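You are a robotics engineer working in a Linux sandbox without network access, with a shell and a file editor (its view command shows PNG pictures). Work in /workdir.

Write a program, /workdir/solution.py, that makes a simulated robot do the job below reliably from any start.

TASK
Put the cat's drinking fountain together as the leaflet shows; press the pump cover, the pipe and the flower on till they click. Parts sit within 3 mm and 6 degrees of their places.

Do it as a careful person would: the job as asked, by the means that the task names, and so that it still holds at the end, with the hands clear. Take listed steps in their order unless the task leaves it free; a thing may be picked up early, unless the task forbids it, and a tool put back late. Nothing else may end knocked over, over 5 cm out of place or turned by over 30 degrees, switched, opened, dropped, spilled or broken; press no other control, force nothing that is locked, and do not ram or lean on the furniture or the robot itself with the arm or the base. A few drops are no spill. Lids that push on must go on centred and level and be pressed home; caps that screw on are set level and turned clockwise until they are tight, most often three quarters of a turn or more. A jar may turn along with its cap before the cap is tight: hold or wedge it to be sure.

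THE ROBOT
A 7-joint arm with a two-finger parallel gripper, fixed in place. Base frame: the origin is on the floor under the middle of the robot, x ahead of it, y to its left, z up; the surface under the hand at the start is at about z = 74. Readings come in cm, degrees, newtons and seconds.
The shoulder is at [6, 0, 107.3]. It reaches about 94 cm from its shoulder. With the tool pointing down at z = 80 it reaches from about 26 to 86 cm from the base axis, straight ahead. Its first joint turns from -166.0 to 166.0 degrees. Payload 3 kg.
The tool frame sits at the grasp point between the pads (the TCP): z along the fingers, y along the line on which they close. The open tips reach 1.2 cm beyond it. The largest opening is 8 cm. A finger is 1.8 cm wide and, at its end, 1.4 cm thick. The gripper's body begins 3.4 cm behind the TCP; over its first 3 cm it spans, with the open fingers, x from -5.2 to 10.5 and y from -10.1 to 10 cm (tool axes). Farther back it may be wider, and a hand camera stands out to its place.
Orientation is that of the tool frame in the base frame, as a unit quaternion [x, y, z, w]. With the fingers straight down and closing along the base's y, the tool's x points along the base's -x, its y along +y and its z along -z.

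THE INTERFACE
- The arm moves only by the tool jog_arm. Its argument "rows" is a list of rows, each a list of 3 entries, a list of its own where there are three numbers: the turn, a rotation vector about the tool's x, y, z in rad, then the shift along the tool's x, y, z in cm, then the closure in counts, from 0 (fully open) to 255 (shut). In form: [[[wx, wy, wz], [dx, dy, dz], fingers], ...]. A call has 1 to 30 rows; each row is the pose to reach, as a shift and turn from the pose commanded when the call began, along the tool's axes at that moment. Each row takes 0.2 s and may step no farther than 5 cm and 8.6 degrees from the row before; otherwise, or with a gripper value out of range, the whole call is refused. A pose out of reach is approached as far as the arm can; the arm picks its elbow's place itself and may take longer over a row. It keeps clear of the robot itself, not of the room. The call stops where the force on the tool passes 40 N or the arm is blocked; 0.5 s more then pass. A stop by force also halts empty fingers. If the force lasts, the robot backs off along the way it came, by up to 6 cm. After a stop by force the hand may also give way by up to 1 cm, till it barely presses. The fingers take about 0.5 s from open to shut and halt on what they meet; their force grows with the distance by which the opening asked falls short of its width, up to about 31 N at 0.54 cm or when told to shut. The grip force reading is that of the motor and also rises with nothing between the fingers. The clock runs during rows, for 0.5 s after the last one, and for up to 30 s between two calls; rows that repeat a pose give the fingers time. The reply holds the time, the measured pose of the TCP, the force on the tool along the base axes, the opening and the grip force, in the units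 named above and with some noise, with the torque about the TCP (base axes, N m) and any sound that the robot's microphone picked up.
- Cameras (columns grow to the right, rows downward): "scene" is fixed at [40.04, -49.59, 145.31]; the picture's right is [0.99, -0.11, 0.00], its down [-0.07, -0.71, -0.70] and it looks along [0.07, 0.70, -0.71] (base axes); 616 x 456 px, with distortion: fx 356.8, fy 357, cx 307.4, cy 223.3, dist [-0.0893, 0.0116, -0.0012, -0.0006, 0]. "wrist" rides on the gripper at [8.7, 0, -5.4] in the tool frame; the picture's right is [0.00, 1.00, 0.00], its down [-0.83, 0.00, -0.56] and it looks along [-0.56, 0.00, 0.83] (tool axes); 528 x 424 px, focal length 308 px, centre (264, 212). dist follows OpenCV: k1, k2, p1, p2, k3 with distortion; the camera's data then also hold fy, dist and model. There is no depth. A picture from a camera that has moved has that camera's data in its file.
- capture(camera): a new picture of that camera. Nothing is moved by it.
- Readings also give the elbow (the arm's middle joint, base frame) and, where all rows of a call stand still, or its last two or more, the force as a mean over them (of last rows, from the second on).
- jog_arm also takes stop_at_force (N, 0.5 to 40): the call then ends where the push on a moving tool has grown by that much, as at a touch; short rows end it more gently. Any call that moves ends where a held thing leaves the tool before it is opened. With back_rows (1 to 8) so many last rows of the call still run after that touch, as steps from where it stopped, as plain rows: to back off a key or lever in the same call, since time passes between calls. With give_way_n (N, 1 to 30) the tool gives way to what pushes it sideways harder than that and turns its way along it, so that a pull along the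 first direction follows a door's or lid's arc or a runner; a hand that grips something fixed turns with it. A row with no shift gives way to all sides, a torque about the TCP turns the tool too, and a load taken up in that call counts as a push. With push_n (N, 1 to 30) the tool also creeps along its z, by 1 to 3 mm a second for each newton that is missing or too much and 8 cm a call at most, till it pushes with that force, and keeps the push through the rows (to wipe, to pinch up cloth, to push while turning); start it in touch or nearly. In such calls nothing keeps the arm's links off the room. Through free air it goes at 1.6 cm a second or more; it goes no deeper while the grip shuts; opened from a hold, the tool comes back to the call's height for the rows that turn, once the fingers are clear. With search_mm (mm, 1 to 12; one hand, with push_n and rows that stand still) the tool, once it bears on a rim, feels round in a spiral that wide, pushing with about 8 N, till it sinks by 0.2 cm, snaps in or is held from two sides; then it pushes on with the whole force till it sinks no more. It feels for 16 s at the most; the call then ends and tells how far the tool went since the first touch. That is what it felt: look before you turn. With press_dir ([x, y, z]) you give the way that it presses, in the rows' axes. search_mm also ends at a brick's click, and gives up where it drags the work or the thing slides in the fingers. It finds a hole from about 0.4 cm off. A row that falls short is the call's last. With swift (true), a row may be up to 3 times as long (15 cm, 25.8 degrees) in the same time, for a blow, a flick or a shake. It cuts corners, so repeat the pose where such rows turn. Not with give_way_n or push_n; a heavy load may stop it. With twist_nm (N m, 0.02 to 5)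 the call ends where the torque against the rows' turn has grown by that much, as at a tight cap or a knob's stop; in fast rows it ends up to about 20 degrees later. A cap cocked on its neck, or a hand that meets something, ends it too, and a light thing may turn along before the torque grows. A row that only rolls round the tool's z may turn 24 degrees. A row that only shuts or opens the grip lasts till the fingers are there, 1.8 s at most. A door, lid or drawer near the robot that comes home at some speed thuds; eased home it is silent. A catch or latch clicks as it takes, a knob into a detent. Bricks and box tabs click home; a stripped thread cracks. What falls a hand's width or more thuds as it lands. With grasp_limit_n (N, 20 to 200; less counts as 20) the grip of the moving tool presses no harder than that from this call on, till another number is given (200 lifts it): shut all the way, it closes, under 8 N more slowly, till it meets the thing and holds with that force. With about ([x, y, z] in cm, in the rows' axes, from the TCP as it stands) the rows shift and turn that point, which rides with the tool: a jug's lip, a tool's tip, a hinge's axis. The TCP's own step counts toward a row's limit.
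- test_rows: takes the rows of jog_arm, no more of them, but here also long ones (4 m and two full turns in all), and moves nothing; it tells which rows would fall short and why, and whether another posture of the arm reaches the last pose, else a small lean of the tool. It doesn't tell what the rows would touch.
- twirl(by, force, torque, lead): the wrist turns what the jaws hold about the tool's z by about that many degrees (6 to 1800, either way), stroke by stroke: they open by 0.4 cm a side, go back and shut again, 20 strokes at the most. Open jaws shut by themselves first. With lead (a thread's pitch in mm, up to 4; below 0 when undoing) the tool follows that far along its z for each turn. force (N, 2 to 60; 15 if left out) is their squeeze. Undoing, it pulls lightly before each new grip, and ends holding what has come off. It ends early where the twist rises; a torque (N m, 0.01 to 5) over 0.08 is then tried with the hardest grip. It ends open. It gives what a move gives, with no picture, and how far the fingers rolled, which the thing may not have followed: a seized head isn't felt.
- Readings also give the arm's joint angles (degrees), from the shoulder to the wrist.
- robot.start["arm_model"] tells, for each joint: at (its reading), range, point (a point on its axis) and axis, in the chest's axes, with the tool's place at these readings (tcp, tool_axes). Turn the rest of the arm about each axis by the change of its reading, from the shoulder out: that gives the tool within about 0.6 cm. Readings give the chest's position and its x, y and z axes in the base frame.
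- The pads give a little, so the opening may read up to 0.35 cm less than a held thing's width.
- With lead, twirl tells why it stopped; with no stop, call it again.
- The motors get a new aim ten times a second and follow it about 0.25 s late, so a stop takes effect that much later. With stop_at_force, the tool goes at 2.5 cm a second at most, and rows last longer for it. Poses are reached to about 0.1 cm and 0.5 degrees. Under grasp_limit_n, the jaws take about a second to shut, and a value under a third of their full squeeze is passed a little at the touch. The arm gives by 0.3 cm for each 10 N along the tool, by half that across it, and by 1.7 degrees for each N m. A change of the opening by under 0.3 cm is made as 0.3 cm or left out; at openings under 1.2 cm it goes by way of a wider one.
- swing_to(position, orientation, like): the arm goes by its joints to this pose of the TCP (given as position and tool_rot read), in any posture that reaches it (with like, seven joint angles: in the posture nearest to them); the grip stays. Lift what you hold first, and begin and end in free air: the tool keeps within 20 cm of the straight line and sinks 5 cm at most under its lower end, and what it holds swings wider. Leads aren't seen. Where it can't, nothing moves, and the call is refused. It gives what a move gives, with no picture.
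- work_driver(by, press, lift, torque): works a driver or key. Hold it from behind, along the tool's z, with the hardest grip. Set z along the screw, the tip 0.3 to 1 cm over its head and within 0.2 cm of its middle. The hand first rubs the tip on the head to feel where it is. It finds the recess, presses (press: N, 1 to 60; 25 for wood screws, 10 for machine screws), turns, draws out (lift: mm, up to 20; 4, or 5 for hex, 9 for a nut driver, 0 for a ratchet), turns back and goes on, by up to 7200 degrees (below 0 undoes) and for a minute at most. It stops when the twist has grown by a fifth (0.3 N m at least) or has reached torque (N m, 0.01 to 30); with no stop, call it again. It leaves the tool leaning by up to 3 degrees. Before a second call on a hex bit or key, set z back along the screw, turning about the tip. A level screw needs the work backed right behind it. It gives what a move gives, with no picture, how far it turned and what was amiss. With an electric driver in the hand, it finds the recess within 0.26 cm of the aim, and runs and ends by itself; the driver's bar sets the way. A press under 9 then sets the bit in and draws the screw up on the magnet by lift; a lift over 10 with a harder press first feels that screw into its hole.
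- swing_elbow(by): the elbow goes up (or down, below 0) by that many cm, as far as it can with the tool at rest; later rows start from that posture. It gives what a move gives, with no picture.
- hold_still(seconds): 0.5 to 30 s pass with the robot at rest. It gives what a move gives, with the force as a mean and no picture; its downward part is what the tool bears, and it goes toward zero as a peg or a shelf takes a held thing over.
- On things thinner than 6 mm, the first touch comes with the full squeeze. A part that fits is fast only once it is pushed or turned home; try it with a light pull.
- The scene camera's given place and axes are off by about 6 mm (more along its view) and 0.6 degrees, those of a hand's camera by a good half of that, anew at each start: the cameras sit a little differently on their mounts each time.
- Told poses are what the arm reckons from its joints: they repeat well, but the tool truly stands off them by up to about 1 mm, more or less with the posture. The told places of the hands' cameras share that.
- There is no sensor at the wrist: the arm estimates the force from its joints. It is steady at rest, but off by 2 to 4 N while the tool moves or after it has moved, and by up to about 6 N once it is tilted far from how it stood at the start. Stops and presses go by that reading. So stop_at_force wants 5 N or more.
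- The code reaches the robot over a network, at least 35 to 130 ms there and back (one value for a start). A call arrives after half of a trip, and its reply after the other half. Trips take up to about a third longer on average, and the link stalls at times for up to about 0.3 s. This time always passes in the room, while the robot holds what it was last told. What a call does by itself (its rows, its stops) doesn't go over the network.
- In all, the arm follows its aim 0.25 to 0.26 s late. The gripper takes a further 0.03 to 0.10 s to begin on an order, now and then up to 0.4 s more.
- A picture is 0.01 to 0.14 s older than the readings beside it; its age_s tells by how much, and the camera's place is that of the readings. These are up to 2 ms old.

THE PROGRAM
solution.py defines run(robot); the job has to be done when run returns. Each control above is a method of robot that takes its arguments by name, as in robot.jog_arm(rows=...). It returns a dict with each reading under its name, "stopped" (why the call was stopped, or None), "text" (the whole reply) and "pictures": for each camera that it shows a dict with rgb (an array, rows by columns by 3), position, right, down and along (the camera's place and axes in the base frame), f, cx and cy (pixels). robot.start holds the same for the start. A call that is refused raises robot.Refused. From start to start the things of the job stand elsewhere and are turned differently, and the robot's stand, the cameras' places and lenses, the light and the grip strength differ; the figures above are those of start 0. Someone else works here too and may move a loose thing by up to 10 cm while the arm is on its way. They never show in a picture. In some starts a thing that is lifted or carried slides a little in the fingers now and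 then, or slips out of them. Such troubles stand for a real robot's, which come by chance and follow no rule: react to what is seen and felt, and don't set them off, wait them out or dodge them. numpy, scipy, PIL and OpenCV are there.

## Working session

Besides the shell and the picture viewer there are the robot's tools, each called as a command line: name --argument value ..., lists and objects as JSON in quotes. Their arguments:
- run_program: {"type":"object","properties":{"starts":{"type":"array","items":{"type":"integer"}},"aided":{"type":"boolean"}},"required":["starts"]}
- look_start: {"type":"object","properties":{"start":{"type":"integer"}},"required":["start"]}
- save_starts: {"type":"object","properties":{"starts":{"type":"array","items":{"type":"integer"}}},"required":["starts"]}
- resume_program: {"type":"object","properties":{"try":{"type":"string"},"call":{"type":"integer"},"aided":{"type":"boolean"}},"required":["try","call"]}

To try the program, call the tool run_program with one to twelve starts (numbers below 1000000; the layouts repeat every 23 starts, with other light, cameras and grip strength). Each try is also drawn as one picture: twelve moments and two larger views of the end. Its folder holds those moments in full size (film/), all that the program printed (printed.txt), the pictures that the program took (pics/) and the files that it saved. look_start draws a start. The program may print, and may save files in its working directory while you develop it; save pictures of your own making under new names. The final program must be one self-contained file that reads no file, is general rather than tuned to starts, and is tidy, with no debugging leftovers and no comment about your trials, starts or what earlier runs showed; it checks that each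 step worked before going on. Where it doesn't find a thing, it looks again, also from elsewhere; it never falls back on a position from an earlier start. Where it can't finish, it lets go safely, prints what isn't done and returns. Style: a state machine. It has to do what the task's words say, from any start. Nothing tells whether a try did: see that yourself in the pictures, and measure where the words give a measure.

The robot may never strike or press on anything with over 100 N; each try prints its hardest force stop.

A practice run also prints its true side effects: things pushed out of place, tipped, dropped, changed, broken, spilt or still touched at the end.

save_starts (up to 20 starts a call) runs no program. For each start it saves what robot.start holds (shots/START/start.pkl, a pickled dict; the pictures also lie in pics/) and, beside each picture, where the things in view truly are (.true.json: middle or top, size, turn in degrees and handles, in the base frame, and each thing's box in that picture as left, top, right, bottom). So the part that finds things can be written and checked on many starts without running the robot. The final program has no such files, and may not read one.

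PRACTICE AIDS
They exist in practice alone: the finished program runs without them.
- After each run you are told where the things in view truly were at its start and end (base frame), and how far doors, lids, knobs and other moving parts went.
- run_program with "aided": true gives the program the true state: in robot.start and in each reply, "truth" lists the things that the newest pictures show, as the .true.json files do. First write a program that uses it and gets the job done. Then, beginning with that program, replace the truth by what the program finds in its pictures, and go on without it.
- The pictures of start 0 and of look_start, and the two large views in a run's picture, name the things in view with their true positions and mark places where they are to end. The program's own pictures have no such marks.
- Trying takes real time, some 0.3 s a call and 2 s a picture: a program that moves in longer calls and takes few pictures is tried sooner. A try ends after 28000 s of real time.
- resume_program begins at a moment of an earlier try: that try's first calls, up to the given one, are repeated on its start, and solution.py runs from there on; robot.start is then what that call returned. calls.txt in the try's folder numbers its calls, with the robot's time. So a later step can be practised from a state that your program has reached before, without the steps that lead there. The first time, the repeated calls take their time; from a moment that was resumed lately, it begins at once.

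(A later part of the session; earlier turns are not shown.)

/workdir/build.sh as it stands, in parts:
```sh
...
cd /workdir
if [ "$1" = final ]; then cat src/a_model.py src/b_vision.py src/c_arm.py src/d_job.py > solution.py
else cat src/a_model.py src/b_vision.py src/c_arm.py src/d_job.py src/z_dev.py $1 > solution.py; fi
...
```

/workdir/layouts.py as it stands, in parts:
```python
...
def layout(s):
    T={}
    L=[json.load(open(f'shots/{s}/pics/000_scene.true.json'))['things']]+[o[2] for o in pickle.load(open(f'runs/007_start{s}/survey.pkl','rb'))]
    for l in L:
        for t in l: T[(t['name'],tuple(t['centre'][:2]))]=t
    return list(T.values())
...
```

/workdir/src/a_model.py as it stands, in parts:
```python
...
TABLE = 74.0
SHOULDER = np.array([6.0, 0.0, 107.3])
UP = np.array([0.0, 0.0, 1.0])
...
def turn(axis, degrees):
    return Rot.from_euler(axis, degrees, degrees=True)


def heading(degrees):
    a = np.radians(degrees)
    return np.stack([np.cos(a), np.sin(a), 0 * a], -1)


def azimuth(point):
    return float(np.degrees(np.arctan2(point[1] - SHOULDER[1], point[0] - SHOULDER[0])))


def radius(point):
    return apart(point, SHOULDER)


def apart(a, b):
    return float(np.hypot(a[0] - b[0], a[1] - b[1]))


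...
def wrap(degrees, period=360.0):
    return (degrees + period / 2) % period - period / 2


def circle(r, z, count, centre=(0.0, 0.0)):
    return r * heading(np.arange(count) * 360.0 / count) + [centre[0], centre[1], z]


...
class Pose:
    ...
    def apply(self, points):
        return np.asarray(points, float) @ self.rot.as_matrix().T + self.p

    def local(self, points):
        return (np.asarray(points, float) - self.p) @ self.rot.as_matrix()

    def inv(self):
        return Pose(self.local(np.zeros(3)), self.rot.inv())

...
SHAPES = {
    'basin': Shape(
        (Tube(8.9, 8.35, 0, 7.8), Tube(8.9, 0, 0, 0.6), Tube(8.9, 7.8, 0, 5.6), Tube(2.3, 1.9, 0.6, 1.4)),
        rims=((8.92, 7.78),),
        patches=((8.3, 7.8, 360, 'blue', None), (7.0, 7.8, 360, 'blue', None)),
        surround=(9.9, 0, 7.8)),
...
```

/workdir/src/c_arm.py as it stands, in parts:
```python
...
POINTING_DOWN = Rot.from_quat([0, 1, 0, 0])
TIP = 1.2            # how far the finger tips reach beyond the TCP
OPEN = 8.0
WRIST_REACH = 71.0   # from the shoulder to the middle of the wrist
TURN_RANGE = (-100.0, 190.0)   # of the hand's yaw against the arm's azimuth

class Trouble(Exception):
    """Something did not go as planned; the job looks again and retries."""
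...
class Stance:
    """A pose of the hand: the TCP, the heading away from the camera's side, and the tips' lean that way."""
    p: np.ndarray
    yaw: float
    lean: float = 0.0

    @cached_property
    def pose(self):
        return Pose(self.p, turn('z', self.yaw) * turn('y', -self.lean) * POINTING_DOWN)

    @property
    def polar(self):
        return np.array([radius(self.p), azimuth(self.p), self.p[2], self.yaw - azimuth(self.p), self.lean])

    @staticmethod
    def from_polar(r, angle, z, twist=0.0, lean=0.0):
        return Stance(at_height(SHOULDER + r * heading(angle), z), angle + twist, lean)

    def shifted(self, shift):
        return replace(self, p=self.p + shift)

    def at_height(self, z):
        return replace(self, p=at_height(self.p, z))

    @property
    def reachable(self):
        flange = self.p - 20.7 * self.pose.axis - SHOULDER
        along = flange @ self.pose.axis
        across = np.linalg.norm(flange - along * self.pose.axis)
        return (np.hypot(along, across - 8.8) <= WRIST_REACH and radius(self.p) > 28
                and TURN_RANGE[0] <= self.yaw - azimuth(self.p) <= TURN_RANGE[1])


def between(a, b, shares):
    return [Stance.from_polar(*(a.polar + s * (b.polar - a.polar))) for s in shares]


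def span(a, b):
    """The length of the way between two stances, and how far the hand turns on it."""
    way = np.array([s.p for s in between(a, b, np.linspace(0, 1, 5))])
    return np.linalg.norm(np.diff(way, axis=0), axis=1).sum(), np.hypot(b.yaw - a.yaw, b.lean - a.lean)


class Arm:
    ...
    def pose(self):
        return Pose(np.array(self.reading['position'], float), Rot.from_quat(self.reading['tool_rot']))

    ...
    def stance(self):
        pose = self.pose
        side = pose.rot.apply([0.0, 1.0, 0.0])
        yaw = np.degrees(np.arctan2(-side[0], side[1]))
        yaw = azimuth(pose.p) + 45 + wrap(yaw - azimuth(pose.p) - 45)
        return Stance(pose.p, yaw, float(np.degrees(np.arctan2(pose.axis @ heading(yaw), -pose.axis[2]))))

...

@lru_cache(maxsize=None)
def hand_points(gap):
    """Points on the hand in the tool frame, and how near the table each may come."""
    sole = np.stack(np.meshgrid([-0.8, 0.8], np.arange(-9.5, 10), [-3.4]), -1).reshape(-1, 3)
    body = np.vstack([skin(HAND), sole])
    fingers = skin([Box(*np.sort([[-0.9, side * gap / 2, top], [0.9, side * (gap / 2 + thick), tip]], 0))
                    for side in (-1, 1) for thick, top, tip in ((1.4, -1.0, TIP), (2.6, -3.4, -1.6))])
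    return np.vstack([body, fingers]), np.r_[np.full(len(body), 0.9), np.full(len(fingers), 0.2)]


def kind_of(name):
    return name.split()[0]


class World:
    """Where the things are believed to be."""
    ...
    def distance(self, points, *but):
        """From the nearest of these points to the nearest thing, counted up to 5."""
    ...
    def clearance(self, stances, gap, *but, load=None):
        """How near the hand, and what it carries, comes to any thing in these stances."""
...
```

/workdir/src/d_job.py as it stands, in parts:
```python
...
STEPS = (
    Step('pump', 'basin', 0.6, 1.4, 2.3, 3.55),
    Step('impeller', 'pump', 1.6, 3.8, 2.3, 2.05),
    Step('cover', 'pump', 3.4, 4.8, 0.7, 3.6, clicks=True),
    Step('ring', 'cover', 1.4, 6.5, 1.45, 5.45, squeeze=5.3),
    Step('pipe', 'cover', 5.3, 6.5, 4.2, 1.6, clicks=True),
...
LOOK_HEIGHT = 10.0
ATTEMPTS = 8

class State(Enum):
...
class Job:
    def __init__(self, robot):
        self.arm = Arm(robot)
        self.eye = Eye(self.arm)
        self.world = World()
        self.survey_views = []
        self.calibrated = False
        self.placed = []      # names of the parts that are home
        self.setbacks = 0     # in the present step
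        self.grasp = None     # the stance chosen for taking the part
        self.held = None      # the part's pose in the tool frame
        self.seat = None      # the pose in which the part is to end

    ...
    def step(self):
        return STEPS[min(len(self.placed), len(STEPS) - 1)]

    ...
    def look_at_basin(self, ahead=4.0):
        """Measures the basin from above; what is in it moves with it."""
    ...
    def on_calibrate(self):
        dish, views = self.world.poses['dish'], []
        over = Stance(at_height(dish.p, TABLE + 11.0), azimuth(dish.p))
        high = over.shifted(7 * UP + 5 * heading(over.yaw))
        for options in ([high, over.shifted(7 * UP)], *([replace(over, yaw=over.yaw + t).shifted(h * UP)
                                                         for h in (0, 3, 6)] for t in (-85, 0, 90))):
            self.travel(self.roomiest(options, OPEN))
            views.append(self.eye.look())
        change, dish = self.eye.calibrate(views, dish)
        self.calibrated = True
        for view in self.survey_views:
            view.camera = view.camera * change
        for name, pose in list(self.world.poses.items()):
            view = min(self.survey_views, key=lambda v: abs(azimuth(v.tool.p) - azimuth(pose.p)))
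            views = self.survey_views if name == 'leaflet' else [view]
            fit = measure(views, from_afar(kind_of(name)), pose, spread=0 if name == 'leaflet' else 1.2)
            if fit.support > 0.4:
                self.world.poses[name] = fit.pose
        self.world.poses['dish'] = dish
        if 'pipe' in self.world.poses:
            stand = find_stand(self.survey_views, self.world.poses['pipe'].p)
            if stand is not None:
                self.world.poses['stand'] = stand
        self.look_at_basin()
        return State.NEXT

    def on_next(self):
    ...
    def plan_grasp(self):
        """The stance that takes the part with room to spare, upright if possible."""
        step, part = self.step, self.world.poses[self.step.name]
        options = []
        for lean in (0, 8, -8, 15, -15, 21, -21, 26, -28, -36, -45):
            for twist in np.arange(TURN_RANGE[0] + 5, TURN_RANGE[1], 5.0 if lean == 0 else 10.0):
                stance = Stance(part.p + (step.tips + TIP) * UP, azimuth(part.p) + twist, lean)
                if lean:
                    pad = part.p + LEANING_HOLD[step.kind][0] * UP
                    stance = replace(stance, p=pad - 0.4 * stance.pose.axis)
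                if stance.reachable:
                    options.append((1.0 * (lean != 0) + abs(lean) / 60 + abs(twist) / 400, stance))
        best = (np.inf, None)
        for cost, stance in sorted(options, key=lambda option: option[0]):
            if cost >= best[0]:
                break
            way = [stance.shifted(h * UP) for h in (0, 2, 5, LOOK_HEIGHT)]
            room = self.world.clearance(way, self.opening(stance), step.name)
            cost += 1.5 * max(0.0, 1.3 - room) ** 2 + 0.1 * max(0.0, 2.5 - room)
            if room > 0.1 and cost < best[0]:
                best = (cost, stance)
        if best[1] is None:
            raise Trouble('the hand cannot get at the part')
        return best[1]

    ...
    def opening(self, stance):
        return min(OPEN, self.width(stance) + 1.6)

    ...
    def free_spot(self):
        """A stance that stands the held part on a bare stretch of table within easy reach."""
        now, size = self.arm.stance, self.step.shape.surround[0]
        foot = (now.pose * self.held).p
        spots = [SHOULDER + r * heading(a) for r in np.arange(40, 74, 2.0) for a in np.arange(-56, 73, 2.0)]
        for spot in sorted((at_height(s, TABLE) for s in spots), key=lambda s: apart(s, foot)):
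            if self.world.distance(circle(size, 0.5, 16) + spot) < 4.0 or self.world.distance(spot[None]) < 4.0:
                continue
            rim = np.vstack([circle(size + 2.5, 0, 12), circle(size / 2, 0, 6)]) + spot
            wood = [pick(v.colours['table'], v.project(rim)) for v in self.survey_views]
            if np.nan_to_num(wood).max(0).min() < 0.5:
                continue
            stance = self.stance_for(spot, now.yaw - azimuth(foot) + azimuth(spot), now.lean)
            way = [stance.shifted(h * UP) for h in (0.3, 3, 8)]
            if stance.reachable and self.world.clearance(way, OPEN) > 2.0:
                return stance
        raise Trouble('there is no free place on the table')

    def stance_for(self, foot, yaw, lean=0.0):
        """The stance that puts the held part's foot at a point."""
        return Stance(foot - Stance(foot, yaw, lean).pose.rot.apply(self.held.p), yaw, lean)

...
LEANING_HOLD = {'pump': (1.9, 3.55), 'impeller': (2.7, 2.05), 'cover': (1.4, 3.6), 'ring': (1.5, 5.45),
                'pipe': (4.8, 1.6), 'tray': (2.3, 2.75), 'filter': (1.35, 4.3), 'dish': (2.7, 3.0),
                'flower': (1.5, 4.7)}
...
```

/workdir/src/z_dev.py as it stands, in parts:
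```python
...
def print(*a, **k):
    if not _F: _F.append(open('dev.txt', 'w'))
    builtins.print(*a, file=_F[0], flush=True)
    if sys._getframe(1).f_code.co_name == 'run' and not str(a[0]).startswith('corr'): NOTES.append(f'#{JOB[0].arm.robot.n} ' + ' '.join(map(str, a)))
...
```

View /workdir/runs/020_start3/film.png

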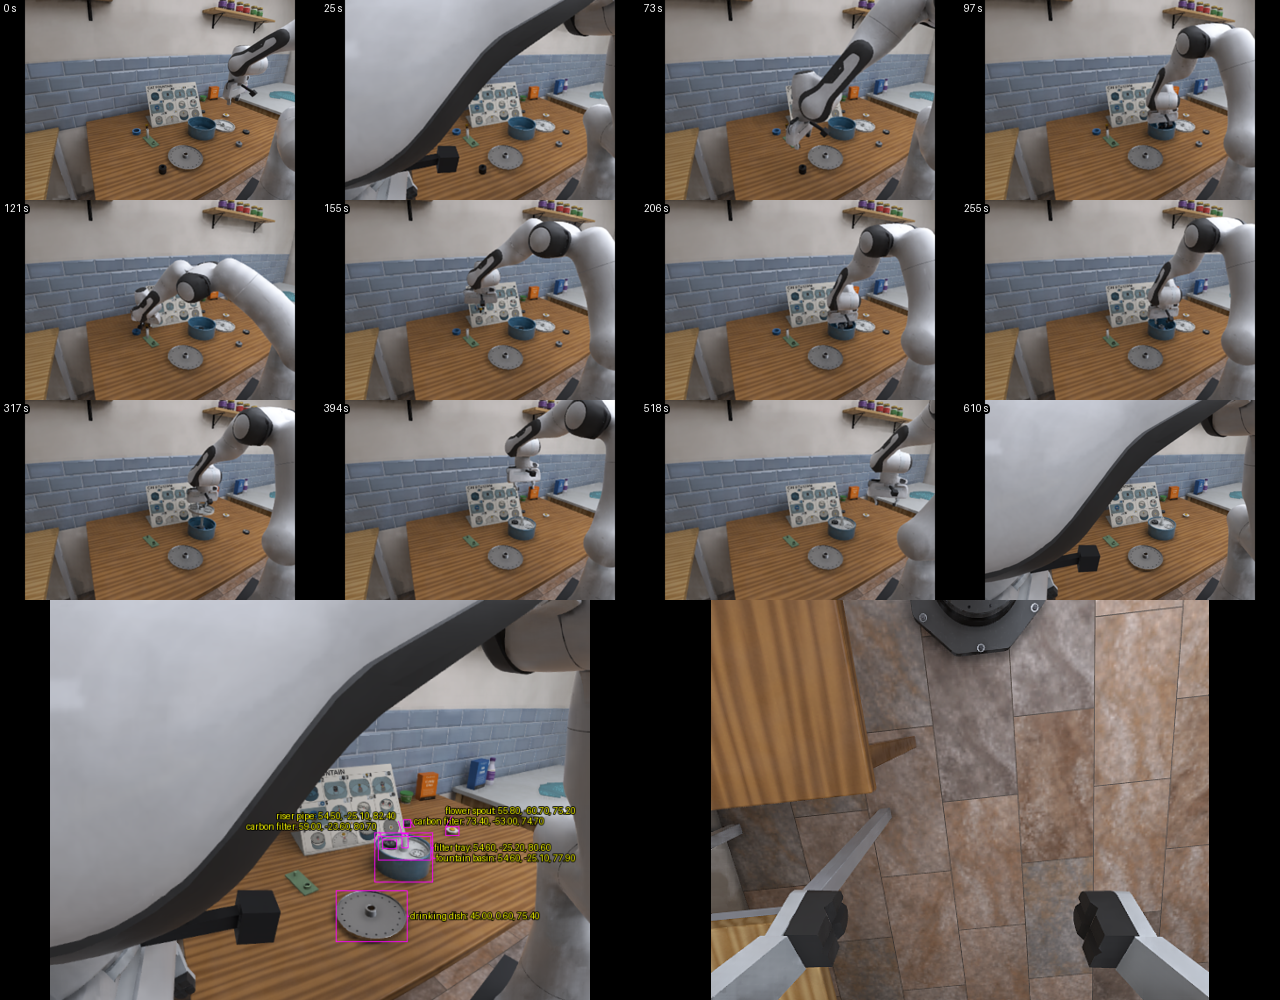

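```bash
cd /workdir; python - <<'EOF'
s=open('src/c_arm.py').read()
old=s[s.index("    @property\n    def reachable"):s.index("def between(")]
s=s.replace(old,'''    @property
    def reachable(self):
        """Whether the arm, elbow up, gets there without stretching out or bending its wrist back too far."""
        axis = self.pose.axis
        flange = self.p - FLANGE * axis - SHOULDER
        across = flange - (flange @ axis) * axis
        wrist = flange - WRIST_OFFSET * across / np.linalg.norm(across)
        length, out = np.linalg.norm(wrist), heading(azimuth(wrist + SHOULDER))
        if not 27 < length <= WRIST_REACH or not TURN_RANGE[0] <= self.yaw - azimuth(self.p) <= TURN_RANGE[1]:
            return False
        forearm = np.arctan2(wrist @ out, -wrist[2]) - np.arccos(
            (FOREARM ** 2 + length ** 2 - UPPER_ARM ** 2) / (2 * FOREARM * length))
        bend = np.degrees(forearm - np.arctan2(axis @ out, -axis[2])) - FOREARM_KINK
        sideways = abs(np.degrees(np.arcsin(axis @ np.cross(UP, out))))
        return bend > 6 or (bend > -22 and sideways < 5) or (bend > -8 and sideways > 25)


''')
s=s.replace("WRIST_REACH = 71.0   # from the shoulder to the middle of the wrist\n","""UPPER_ARM, FOREARM, FOREARM_KINK = 32.66, 39.28, 12.1
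FLANGE, WRIST_OFFSET = 20.7, 8.8   # from the TCP back and then across to the middle of the wrist
WRIST_REACH = 71.4
""")
s=s.replace('''def kind_of(name):''','''def lowest_tcp(lean):
    """How near the table the TCP can come at a lean."""
    points, floor = hand_points(OPEN)
    return TABLE + 0.01 + float(np.max(floor - Stance(np.zeros(3), 0.0, lean).pose.apply(points)[:, 2]))


def kind_of(name):''')
s=s.replace("np.full(len(body), 0.9), np.full(len(fingers), 0.2)","np.full(len(body), 0.6), np.full(len(fingers), 0.2)")
open('src/c_arm.py','w').write(s)

s=open('src/d_job.py').read()
old=s[s.index("        options = []\n        for lean in (0, 8"):s.index("        best = (np.inf, None)")]
s=s.replace(old,'''        options = []
        for lean in (0, 8, 14, 20, 25, 29, -8, -14, -20, -26, -32, -38, -44, -49):
            for twist in np.arange(TURN_RANGE[0] + 5, TURN_RANGE[1], 5.0):
                stance = Stance(part.p + (step.tips + TIP) * UP, azimuth(part.p) + twist, lean)
                if lean:
                    pad = part.p + LEANING_HOLD[step.kind][0] * UP
                    stance = replace(stance, p=pad - 0.4 * stance.pose.axis)
                    stance = stance.at_height(max(stance.p[2], lowest_tcp(lean)))
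                if stance.reachable:
                    options.append((1.0 * (lean != 0) + abs(lean) / 60 + abs(twist) / 400, stance))
''')
old=s[s.index("        spots = [SHOULDER + r"):s.index("        raise Trouble('there is no free place")]
s=s.replace(old,'''        spots = [at_height(SHOULDER + r * heading(a), TABLE) for r in np.arange(40, 77, 2.0) for a in range(-66, 80, 2)]
        for spot in sorted(spots, key=lambda s: apart(s, foot)):
            if cv2.pointPolygonTest(self.table_top, (float(spot[0]), float(spot[1])), True) < 0:
                continue
            if self.world.distance(np.vstack([circle(size, 0.5, 16), circle(0.0, 0.5, 1)]) + spot) < 3.5:
                continue
            stance = self.stance_for(spot, now.yaw - azimuth(foot) + azimuth(spot), now.lean)
            way = [stance.shifted(h * UP) for h in (0.5, 3, 6)]
            over = Stance(spot + 2 * UP, azimuth(spot))
            if (all(s.reachable for s in way) and self.world.clearance(way, OPEN) > 2.0
                    and self.world.clearance([over], OPEN) > 1.0):
                return stance
''')
s=s.replace('''        self.look_at_basin()
        return State.NEXT
''','''        feet = [pose.p[:2] for pose in self.world.poses.values()]
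        self.table_top = cv2.convexHull(np.array(feet, np.float32))
        self.look_at_basin()
        return State.NEXT
''')
s=s.replace("        self.calibrated = False\n","        self.calibrated = False\n        self.table_top = None   # the outline within which things stood at the start\n")
s=s.replace("ATTEMPTS = 8","ATTEMPTS = 3")
open('src/d_job.py','w').write(s)
s=open('src/c_arm.py').read()
s=s.replace("def lowest_tcp(lean):","@lru_cache(maxsize=None)\ndef lowest_tcp(lean):")
open('src/c_arm.py','w').write(s)
EOF
cat > t7.py <<'EOF'
import pickle,sys,time
exec(''.join(open(f'src/{f}.py').read() for f in ('a_model','b_vision','c_arm','d_job')))
from layouts import layout
np.set_printoptions(precision=1,suppress=True,linewidth=200)
def world(st):
    W=World(); n=0
    for t in layout(st):
        k=t['name'].split()[-1]; k={'spout':'flower'}.get(k,k)
        p=at_height(t['centre'],t['foot_top_z'][0])
        if k=='leaflet': p=p-9.65*heading(t['yaw']+90)
        if k=='filter': n+=1; k=f'filter {n}'
        if k.split()[0] in SHAPES: W.poses[k]=Pose(p,turn('z',t['yaw']))
    return W
if __name__=='__main__':
  for st in range(12):
    j=Job.__new__(Job); j.world=world(st); j.placed=[]; out=[]
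    for s in STEPS:
        t0=time.time()
        try:
            g=j.plan_grasp(); room=j.world.clearance([g.shifted(h*UP) for h in (0,2,5,10)],j.opening(g),s.name)
            if g.lean or room<1.3: out.append(f"{s.name} r{g.polar[0]:.0f} tw{g.polar[3]:.0f} l{g.lean} room{room:.1f} {time.time()-t0:.0f}s")
        except Trouble as e: out.append(f'{s.name} FAIL')
        j.placed.append(s.name); del j.world.poses[s.name]
    print(st,out)
EOF
python t7.py
```

```text
0 ['pump r81 tw0 l8 room5.0 0s', 'cover r66 tw-55 l0 room1.1 0s']
1 ['pump r87 tw175 l-32 room2.6 0s', 'impeller r80 tw-0 l8 room5.0 0s']
2 ['cover r83 tw20 l14 room1.5 0s']
3 ['impeller r76 tw-70 l20 room1.8 1s', 'filter 2 FAIL']
4 ['pump r84 tw-25 l20 room2.9 0s', 'cover r72 tw10 l0 room0.5 1s', 'flower r81 tw0 l8 room2.5 0s']
5 ['filter 1 r86 tw0 l25 room5.0 0s']
6 ['pipe r82 tw0 l8 room2.3 0s']
7 ['pump r84 tw-5 l20 room2.5 0s', 'cover r69 tw-5 l-20 room1.4 1s']
8 ['pump r86 tw175 l-26 room2.5 0s', 'impeller r78 tw-65 l0 room0.8 0s']
9 ['filter 2 r80 tw0 l8 room5.0 0s']
10 ['impeller r86 tw-30 l25 room2.2 0s', 'cover r66 tw135 l0 room1.2 1s', 'pipe r81 tw0 l8 room2.3 0s', 'filter 1 r87 tw0 l29 room3.8 0s']
11 ['impeller r33 tw0 l-8 room5.0 0s', 'cover r69 tw25 l-14 room0.5 3s', 'filter 1 r81 tw0 l8 room3.8 0s']
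```

```bash
cd /workdir; cat > t8.py <<'EOF'
import t7
from t7 import *
W=world(3); part=W.poses['filter 2']; print(W.poses['leaflet'].local(part.p),W.poses['leaflet'].yaw+90,azimuth(part.p),radius(part.p))
for n in ('pump','impeller','cover','ring','pipe','tray','filter 1'): del W.poses[n]
for reach in (71.4,71.8):
  t7.WRIST_REACH=reach
  o=[]
  for lean in (14,20,25,29,-20,-26,-32,-38,-44,-49):
    for tw in np.arange(-95,190,5.):
        s=Stance(part.p,azimuth(part.p)+tw,lean); s=replace(s,p=part.p+1.35*UP-0.4*s.pose.axis); s=s.at_height(max(s.p[2],lowest_tcp(lean)))
        if s.reachable: o.append((round(W.clearance([s],5.9,'filter 2'),1),round(W.clearance([s.shifted(h*UP) for h in (0,2,5,10)],5.9,'filter 2'),1),lean,tw))
  print(reach,sorted(o)[::-1][:8])
EOF
python t8.py
```

```text
[27.7 10.1  0. ] -19.0 -38.179745561519276 85.74240491145558
71.4 [(0.1, -0.1, 25, np.float64(10.0)), (-0.0, -0.1, 29, np.float64(10.0)), (-0.0, -0.1, 29, np.float64(5.0)), (0.0, -0.1, 29, np.float64(0.0)), (-0.0, -0.1, 29, np.float64(-15.0)), (0.0, -0.1, 25, np.float64(20.0)), (-0.0, -0.1, 25, np.float64(15.0)), (-0.0, -0.1, 25, np.float64(5.0))]
71.8 [(0.1, -0.1, 25, np.float64(10.0)), (-0.0, -0.1, 29, np.float64(10.0)), (-0.0, -0.1, 29, np.float64(5.0)), (0.0, -0.1, 29, np.float64(0.0)), (-0.0, -0.1, 29, np.float64(-15.0)), (0.0, -0.1, 25, np.float64(20.0)), (-0.0, -0.1, 25, np.float64(15.0)), (-0.0, -0.1, 25, np.float64(5.0))]
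```

```bash
cd /workdir; python - <<'EOF'
s=open('src/c_arm.py').read()
s=s.replace('''    """A pose of the hand: the TCP, the heading away from the camera's side, and the tips' lean that way."""
    p: np.ndarray
    yaw: float
    lean: float = 0.0
''','''    """A pose of the hand: the TCP, the heading away from the camera's side, the tips' lean that way and to its left."""
    p: np.ndarray
    yaw: float
    lean: float = 0.0
    roll: float = 0.0
''')
s=s.replace("turn('z', self.yaw) * turn('y', -self.lean) * POINTING_DOWN)","Rot.from_euler('ZXY', [self.yaw, self.roll, -self.lean], degrees=True) * POINTING_DOWN)")
s=s.replace("return np.array([radius(self.p), azimuth(self.p), self.p[2], self.yaw - azimuth(self.p), self.lean])","return np.array([radius(self.p), azimuth(self.p), self.p[2], self.yaw - azimuth(self.p), self.lean, self.roll])")
s=s.replace('''    def from_polar(r, angle, z, twist=0.0, lean=0.0):
        return Stance(at_height(SHOULDER + r * heading(angle), z), angle + twist, lean)
''','''    def from_polar(r, angle, z, twist=0.0, lean=0.0, roll=0.0):
        return Stance(at_height(SHOULDER + r * heading(angle), z), angle + twist, lean, roll)

    @staticmethod
    def of(pose):
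        yaw, roll, back = (pose.rot * POINTING_DOWN.inv()).as_euler('ZXY', degrees=True)
        middle = azimuth(pose.p) + np.mean(TURN_RANGE)
        return Stance(pose.p, middle + wrap(yaw - middle), -back, roll)
''')
old=s[s.index("        pose = self.pose\n        side ="):s.index("    @property\n    def gap")]
s=s.replace(old,"        return Stance.of(self.pose)\n\n")
s=s.replace("np.hypot(b.yaw - a.yaw, b.lean - a.lean)","np.hypot(abs(b.yaw - a.yaw) + abs(b.roll - a.roll), b.lean - a.lean)")
s=s.replace("if not 27 < length","if not 22 < length")
open('src/c_arm.py','w').write(s)
EOF
cat > t8.py <<'EOF'
import t7
from t7 import *
W=world(3); part=W.poses['filter 2']
for n in ('pump','impeller','cover','ring','pipe','tray','filter 1'): del W.poses[n]
for gap,rolls in ((5.2,(-14,-10,-6,6,10,14)),(0,(-30,-24,-18,-12,12,18,24,30))):
  o=[]; pts,fl=hand_points(gap)
  for roll in rolls:
   for lean in (0,8,14,20,25,29,-8,-14,-20,-26,-32,-38,-44,-49):
    for tw in np.arange(-95,190,5.):
        s=Stance(part.p,azimuth(part.p)+tw,lean,roll); s=replace(s,p=part.p+1.35*UP-0.5*s.pose.axis)
        if gap==0: s=s.shifted(3.7*heading(azimuth(part.p)+90))
        s=s.shifted(UP*(np.max(TABLE+fl-s.pose.apply(pts)[:,2])+0.01))
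        tip=s.pose.apply([[x,y*min(gap,4.3)/2,1.2] for y in (-1,1) for x in (-.9,.9)])[:,2].reshape(2,2).min(1).max()-TABLE
        if s.reachable and tip<1.2: o.append((round(W.clearance([s.shifted(h*UP) for h in (0,2,5)],gap,'filter 2'),1),lean,int(tw),roll,round(float(tip),2)))
  print(gap,sorted(o)[::-1][:8])
EOF
python t8.py
```

```text
5.2 [(-0.0, 29, 5, 10, 1.16), (-0.0, 29, -5, 6, 0.78), (0.0, 20, -20, 10, 1.16), (0.0, -20, 160, -10, 1.16), (-0.0, -26, 185, -10, 1.16), (-0.0, -26, 180, -6, 0.78), (0.0, -26, 165, -10, 1.16), (-0.0, -26, 155, -10, 1.16)]
0 [(-0.1, 29, 70, -18, 0.69), (-0.1, 29, 65, -18, 0.69), (-0.1, 29, 60, -12, 0.55), (-0.1, 29, 60, -18, 0.69), (-0.1, 29, 55, -12, 0.55), (-0.1, 29, 55, -18, 0.69), (-0.1, 29, 50, -12, 0.55), (-0.1, 29, 50, -18, 0.69)]
```

```bash
cd /workdir; ls; cat build.sh; wc -l src/*; cat src/a_model.py
```

```text
allparts.pkl
build.sh
cal0.npy
calib0.py
calib1.py
calib2.py
explore1.py
explore2.py
explore3.py
explore4.py
explore5.py
explore6.py
geo.py
geofit.py
layouts.py
lib.py
lib2.py
mech1.py
mech2.py
mech3.py
mech4.py
mont.py
off.py
ov.py
pics
runs
rz.py
shots
solution.py
src
start0
t1.py
t2.py
t3.py
t4.py
t5.py
t6.py
t7.py
t8.py
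#!/bin/bash
cd /workdir
if [ "$1" = final ]; then cat src/a_model.py src/b_vision.py src/c_arm.py src/d_job.py > solution.py
else cat src/a_model.py src/b_vision.py src/c_arm.py src/d_job.py src/z_dev.py $1 > solution.py; fi
python -c "import solution" && wc -l solution.py
  221 src/a_model.py
  370 src/b_vision.py
  312 src/c_arm.py
  477 src/d_job.py
   79 src/z_dev.py
 1459 total
"""Assembles the cat fountain: pump, impeller, cover, foam ring, pipe, tray, filters, dish, flower.

Lengths are in cm, angles in degrees, forces in N. A part's pose is the middle of its foot and
its rotation; every measure of a part counts from that foot.
"""
from dataclasses import dataclass, field, replace
from enum import Enum, auto
from functools import cached_property, lru_cache

import cv2
import numpy as np
from scipy.ndimage import map_coordinates
from scipy.optimize import least_squares, linear_sum_assignment
from scipy.spatial.transform import Rotation as Rot

TABLE = 74.0
SHOULDER = np.array([6.0, 0.0, 107.3])
UP = np.array([0.0, 0.0, 1.0])


# ---------------------------------------------------------------- geometry

def turn(axis, degrees):
    return Rot.from_euler(axis, degrees, degrees=True)


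def heading(degrees):
    a = np.radians(degrees)
    return np.stack([np.cos(a), np.sin(a), 0 * a], -1)


def azimuth(point):
    return float(np.degrees(np.arctan2(point[1] - SHOULDER[1], point[0] - SHOULDER[0])))


def radius(point):
    return apart(point, SHOULDER)


def apart(a, b):
    return float(np.hypot(a[0] - b[0], a[1] - b[1]))


def at_height(point, z):
    return np.array([point[0], point[1], z], float)


def wrap(degrees, period=360.0):
    return (degrees + period / 2) % period - period / 2


def circle(r, z, count, centre=(0.0, 0.0)):
    return r * heading(np.arange(count) * 360.0 / count) + [centre[0], centre[1], z]


@dataclass(frozen=True)
class Pose:
    p: np.ndarray
    rot: Rot = field(default_factory=Rot.identity)

    def __mul__(self, other):
        return Pose(self.apply(other.p), self.rot * other.rot)

    def apply(self, points):
        return np.asarray(points, float) @ self.rot.as_matrix().T + self.p

    def local(self, points):
        return (np.asarray(points, float) - self.p) @ self.rot.as_matrix()

    def inv(self):
        return Pose(self.local(np.zeros(3)), self.rot.inv())

    @property
    def axis(self):
        return self.rot.apply(UP)

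    @property
    def tilt(self):
        return float(np.degrees(np.arccos(np.clip(self.axis[2], -1, 1))))

    @property
    def yaw(self):
        x = self.rot.apply([1.0, 0.0, 0.0])
        return float(np.degrees(np.arctan2(x[1], x[0])))


@dataclass(frozen=True)
class Tube:
    outer: float
    inner: float
    low: float
    high: float

    def distance(self, points):
        r = np.hypot(points[..., 0], points[..., 1])
        across = np.maximum(r - self.outer, self.inner - r) if self.inner else r - self.outer
        along = np.maximum(self.low - points[..., 2], points[..., 2] - self.high)
        return outside(np.stack([across, along], -1))

    def hides(self, points, eye, skin=0.03):
        ray = eye - points
        rise = np.where(np.abs(ray[:, 2]) < 1e-9, 1e-9, ray[:, 2])
        ends = (np.array([[self.low + skin], [self.high - skin]]) - points[:, 2]) / rise
        first, last = np.maximum(ends.min(0), 0), np.minimum(ends.max(0), 1)
        nearest = -(points[:, :2] * ray[:, :2]).sum(1) / ((ray[:, :2] ** 2).sum(1) + 1e-12)
        r = [np.linalg.norm(points[:, :2] + t[:, None] * ray[:, :2], axis=1)
             for t in (first, last, np.clip(nearest, first, last))]
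        return (first < last) & (r[2] < self.outer - skin) & (np.maximum(r[0], r[1]) > self.inner + skin)


@dataclass(frozen=True)
class Box:
    low: tuple
    high: tuple
    rot: Rot = field(default_factory=Rot.identity)

    def distance(self, points):
        points = points @ self.rot.as_matrix()
        return outside(np.maximum(self.low - points, points - self.high))

    def hides(self, points, eye, skin=0.03):
        start, ray = points @ self.rot.as_matrix(), (eye - points) @ self.rot.as_matrix()
        ray = np.where(np.abs(ray) < 1e-9, 1e-9, ray)
        a, b = (np.add(self.low, skin) - start) / ray, (np.subtract(self.high, skin) - start) / ray
        return np.maximum(np.minimum(a, b).max(1), 0) < np.minimum(np.maximum(a, b).min(1), 1)

    def edges(self, spacing):
        """Points along the twelve edges and the edges' directions."""
        points, ways = [], []
        for i in range(3):
            j, k = (i + 1) % 3, (i + 2) % 3
            count = max(1, round((self.high[i] - self.low[i]) / spacing))
            for a in (self.low[j], self.high[j]):
                for b in (self.low[k], self.high[k]):
                    line = np.empty((count, 3))
                    line[:, i] = self.low[i] + (np.arange(count) + 0.5) / count * (self.high[i] - self.low[i])
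                    line[:, j], line[:, k] = a, b
                    points.append(line)
                    ways.append(np.tile(np.eye(3)[i], (count, 1)))
        return self.rot.apply(np.vstack(points)), self.rot.apply(np.vstack(ways))


def outside(excess):
    """Signed distance to a solid, from how far a point lies beyond each pair of its faces."""
    return np.linalg.norm(np.maximum(excess, 0), axis=-1) + np.minimum(excess.max(-1), 0)


# ---------------------------------------------------------------- what the things look like

@dataclass(frozen=True)
class Shape:
    solids: tuple        # Tubes and Boxes that make up the thing
    rims: tuple = ()     # (r, z): circles that show as edges
    walls: tuple = ()    # (r, low, high): round walls whose outline shows
    blades: tuple = ()   # Boxes whose edges show
    dots: tuple = ()     # printed holes, as points
    period: float = 0.0  # the turn after which it looks the same; 0 for a round thing
    patches: tuple = ()  # (r, z, arc facing the camera, colour, lightness against the table or None)
    surround: tuple = ()  # (r, z near, z far): the outline round which the table shows


VANES = tuple(Box((-1.05, -0.08, 2.2), (1.05, 0.08, 3.2), turn('z', a)) for a in (0, 60, 120))
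WELL_OFFSET = 4.5
CARD = Box((-21.0, 0.0, -0.2), (21.0, 29.7, 0.0), turn('x', 63.1))

SHAPES = {
    'basin': Shape(
        (Tube(8.9, 8.35, 0, 7.8), Tube(8.9, 0, 0, 0.6), Tube(8.9, 7.8, 0, 5.6), Tube(2.3, 1.9, 0.6, 1.4)),
        rims=((8.92, 7.78),),
        patches=((8.3, 7.8, 360, 'blue', None), (7.0, 7.8, 360, 'blue', None)),
        surround=(9.9, 0, 7.8)),
    'pump': Shape(
        (Tube(1.78, 0.7, 0, 2.8), Tube(1.2, 0.7, 2.8, 3.1)),
        rims=((1.78, 2.8), (1.72, 0.0), (0.68, 3.1)), walls=((1.78, 0.5, 2.8),),
        patches=((1.4, 2.8, 360, 'plain', -0.7), (0.4, 3.1, 360, 'plain', -1.5), (1.7, 0.8, 120, 'plain', -0.8)),
        surround=(2.2, 0, 2.9)),
    'impeller': Shape(
        (Tube(0.65, 0, 0, 1.9), Tube(0.28, 0, 1.9, 3.2)) + VANES,
        rims=((0.65, 0.0),), walls=((0.65, 0, 1.9),), blades=VANES, period=60.0,
        patches=((0.3, 3.0, 360, 'yellow', None), (0.6, 2.8, 360, 'yellow', None), (0.3, 0.4, 120, 'any', -0.8)),
        surround=(1.45, 0.3, 3.0)),
    'cover': Shape(
        (Tube(1.8, 0, 0, 1.9), Tube(0.5, 0, 1.9, 3.1)),
        rims=((1.8, 1.9), (1.8, 0.0), (0.27, 3.1)), walls=((1.8, 0, 1.9),),
        patches=((1.4, 1.9, 360, 'plain', 0.1), (0.8, 1.9, 360, 'plain', 0.1), (1.7, 0.6, 120, 'plain', -0.15)),
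        surround=(2.2, 0, 2.0)),
    'ring': Shape(
        (Tube(2.72, 1.88, 0, 2.2),),
        rims=((2.72, 2.12), (1.86, 2.12), (2.72, 0.0), (1.88, 0.0)), walls=((2.72, 0, 2.1),),
        patches=((2.3, 2.2, 360, 'blue', None), (2.6, 0.8, 120, 'blue', None)),
        surround=(3.1, 0, 2.2)),
    'pipe': Shape(
        (Tube(0.8, 0.53, 0, 6.2),),
        rims=((0.8, 6.2), (0.53, 6.2), (0.8, 0.0)), walls=((0.8, 0, 6.2),),
        patches=((0.4, 0.8, 120, 'plain', 0.3), (0.4, 2.5, 120, 'plain', 0.45), (0.4, 4.4, 120, 'plain', 0.45)),
        surround=(1.2, 0, 6.2)),
    'tray': Shape(
        (Tube(8.27, 7.85, 0, 1.2), Tube(8.27, 0.85, 0, 0.35), Tube(1.38, 0.85, 0, 2.0)),
        rims=((8.27, 1.2), (8.27, 0.0), (0.85, 2.0)), period=180.0,
        dots=(circle(7.0, 0.35, 24), circle(1.2, 0.35, 8, (WELL_OFFSET, 0)), circle(1.2, 0.35, 8, (-WELL_OFFSET, 0))),
        patches=((7.8, 1.2, 360, 'plain', 0.5), (5.5, 0.4, 360, 'plain', 0.55), (2.5, 0.4, 360, 'plain', 0.55)),
        surround=(8.65, 0, 1.2)),
    'filter': Shape(
        (Tube(2.16, 0, 0, 1.5),),
        rims=((2.16, 1.48), (2.14, 0.0)), walls=((2.16, 0, 1.5),),
        patches=((1.75, 1.5, 360, 'plain', -0.2), (1.1, 1.5, 360, 'plain', -0.1), (2.1, 0.6, 120, 'plain', -0.85)),
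        surround=(2.55, 0, 1.5)),
    'dish': Shape(
        (Tube(8.9, 0.9, 0.5, 0.9), Tube(8.9, 8.5, 0.5, 1.4), Tube(1.5, 0.9, 0, 2.8)),
        rims=((8.9, 1.4),), period=18.0, dots=(circle(7.4, 0.9, 20),),
        patches=((8.4, 1.0, 360, 'plain', None), (5.5, 0.9, 360, 'plain', None), (3.0, 0.9, 360, 'plain', None)),
        surround=(9.4, 0.4, 1.4)),
    'flower': Shape(
        (Tube(1.2, 0.83, 0, 1.3), Tube(2.55, 0, 1.3, 1.7), Tube(1.15, 0, 1.7, 2.1), Tube(0.9, 0, 2.1, 2.4)),
        rims=((0.26, 2.4), (1.15, 1.7), (1.15, 2.08)),
        patches=((0.7, 2.3, 360, 'yellow', None), (1.8, 1.7, 360, 'plain', 0.55)),
        surround=(2.9, 1.0, 1.7)),
    'stand': Shape((Box((-6.0, -2.5, 0.0), (6.0, 2.5, 0.6)), Box((-5.2, -1.6, 0.0), (5.2, 1.6, 2.2)))),
    'leaflet': Shape((CARD, Box((-14.0, 7.0, 0.0), (14.0, 19.3, 13.0))), blades=(CARD,), period=360.0),
}
STAND_TOP = 0.6
```

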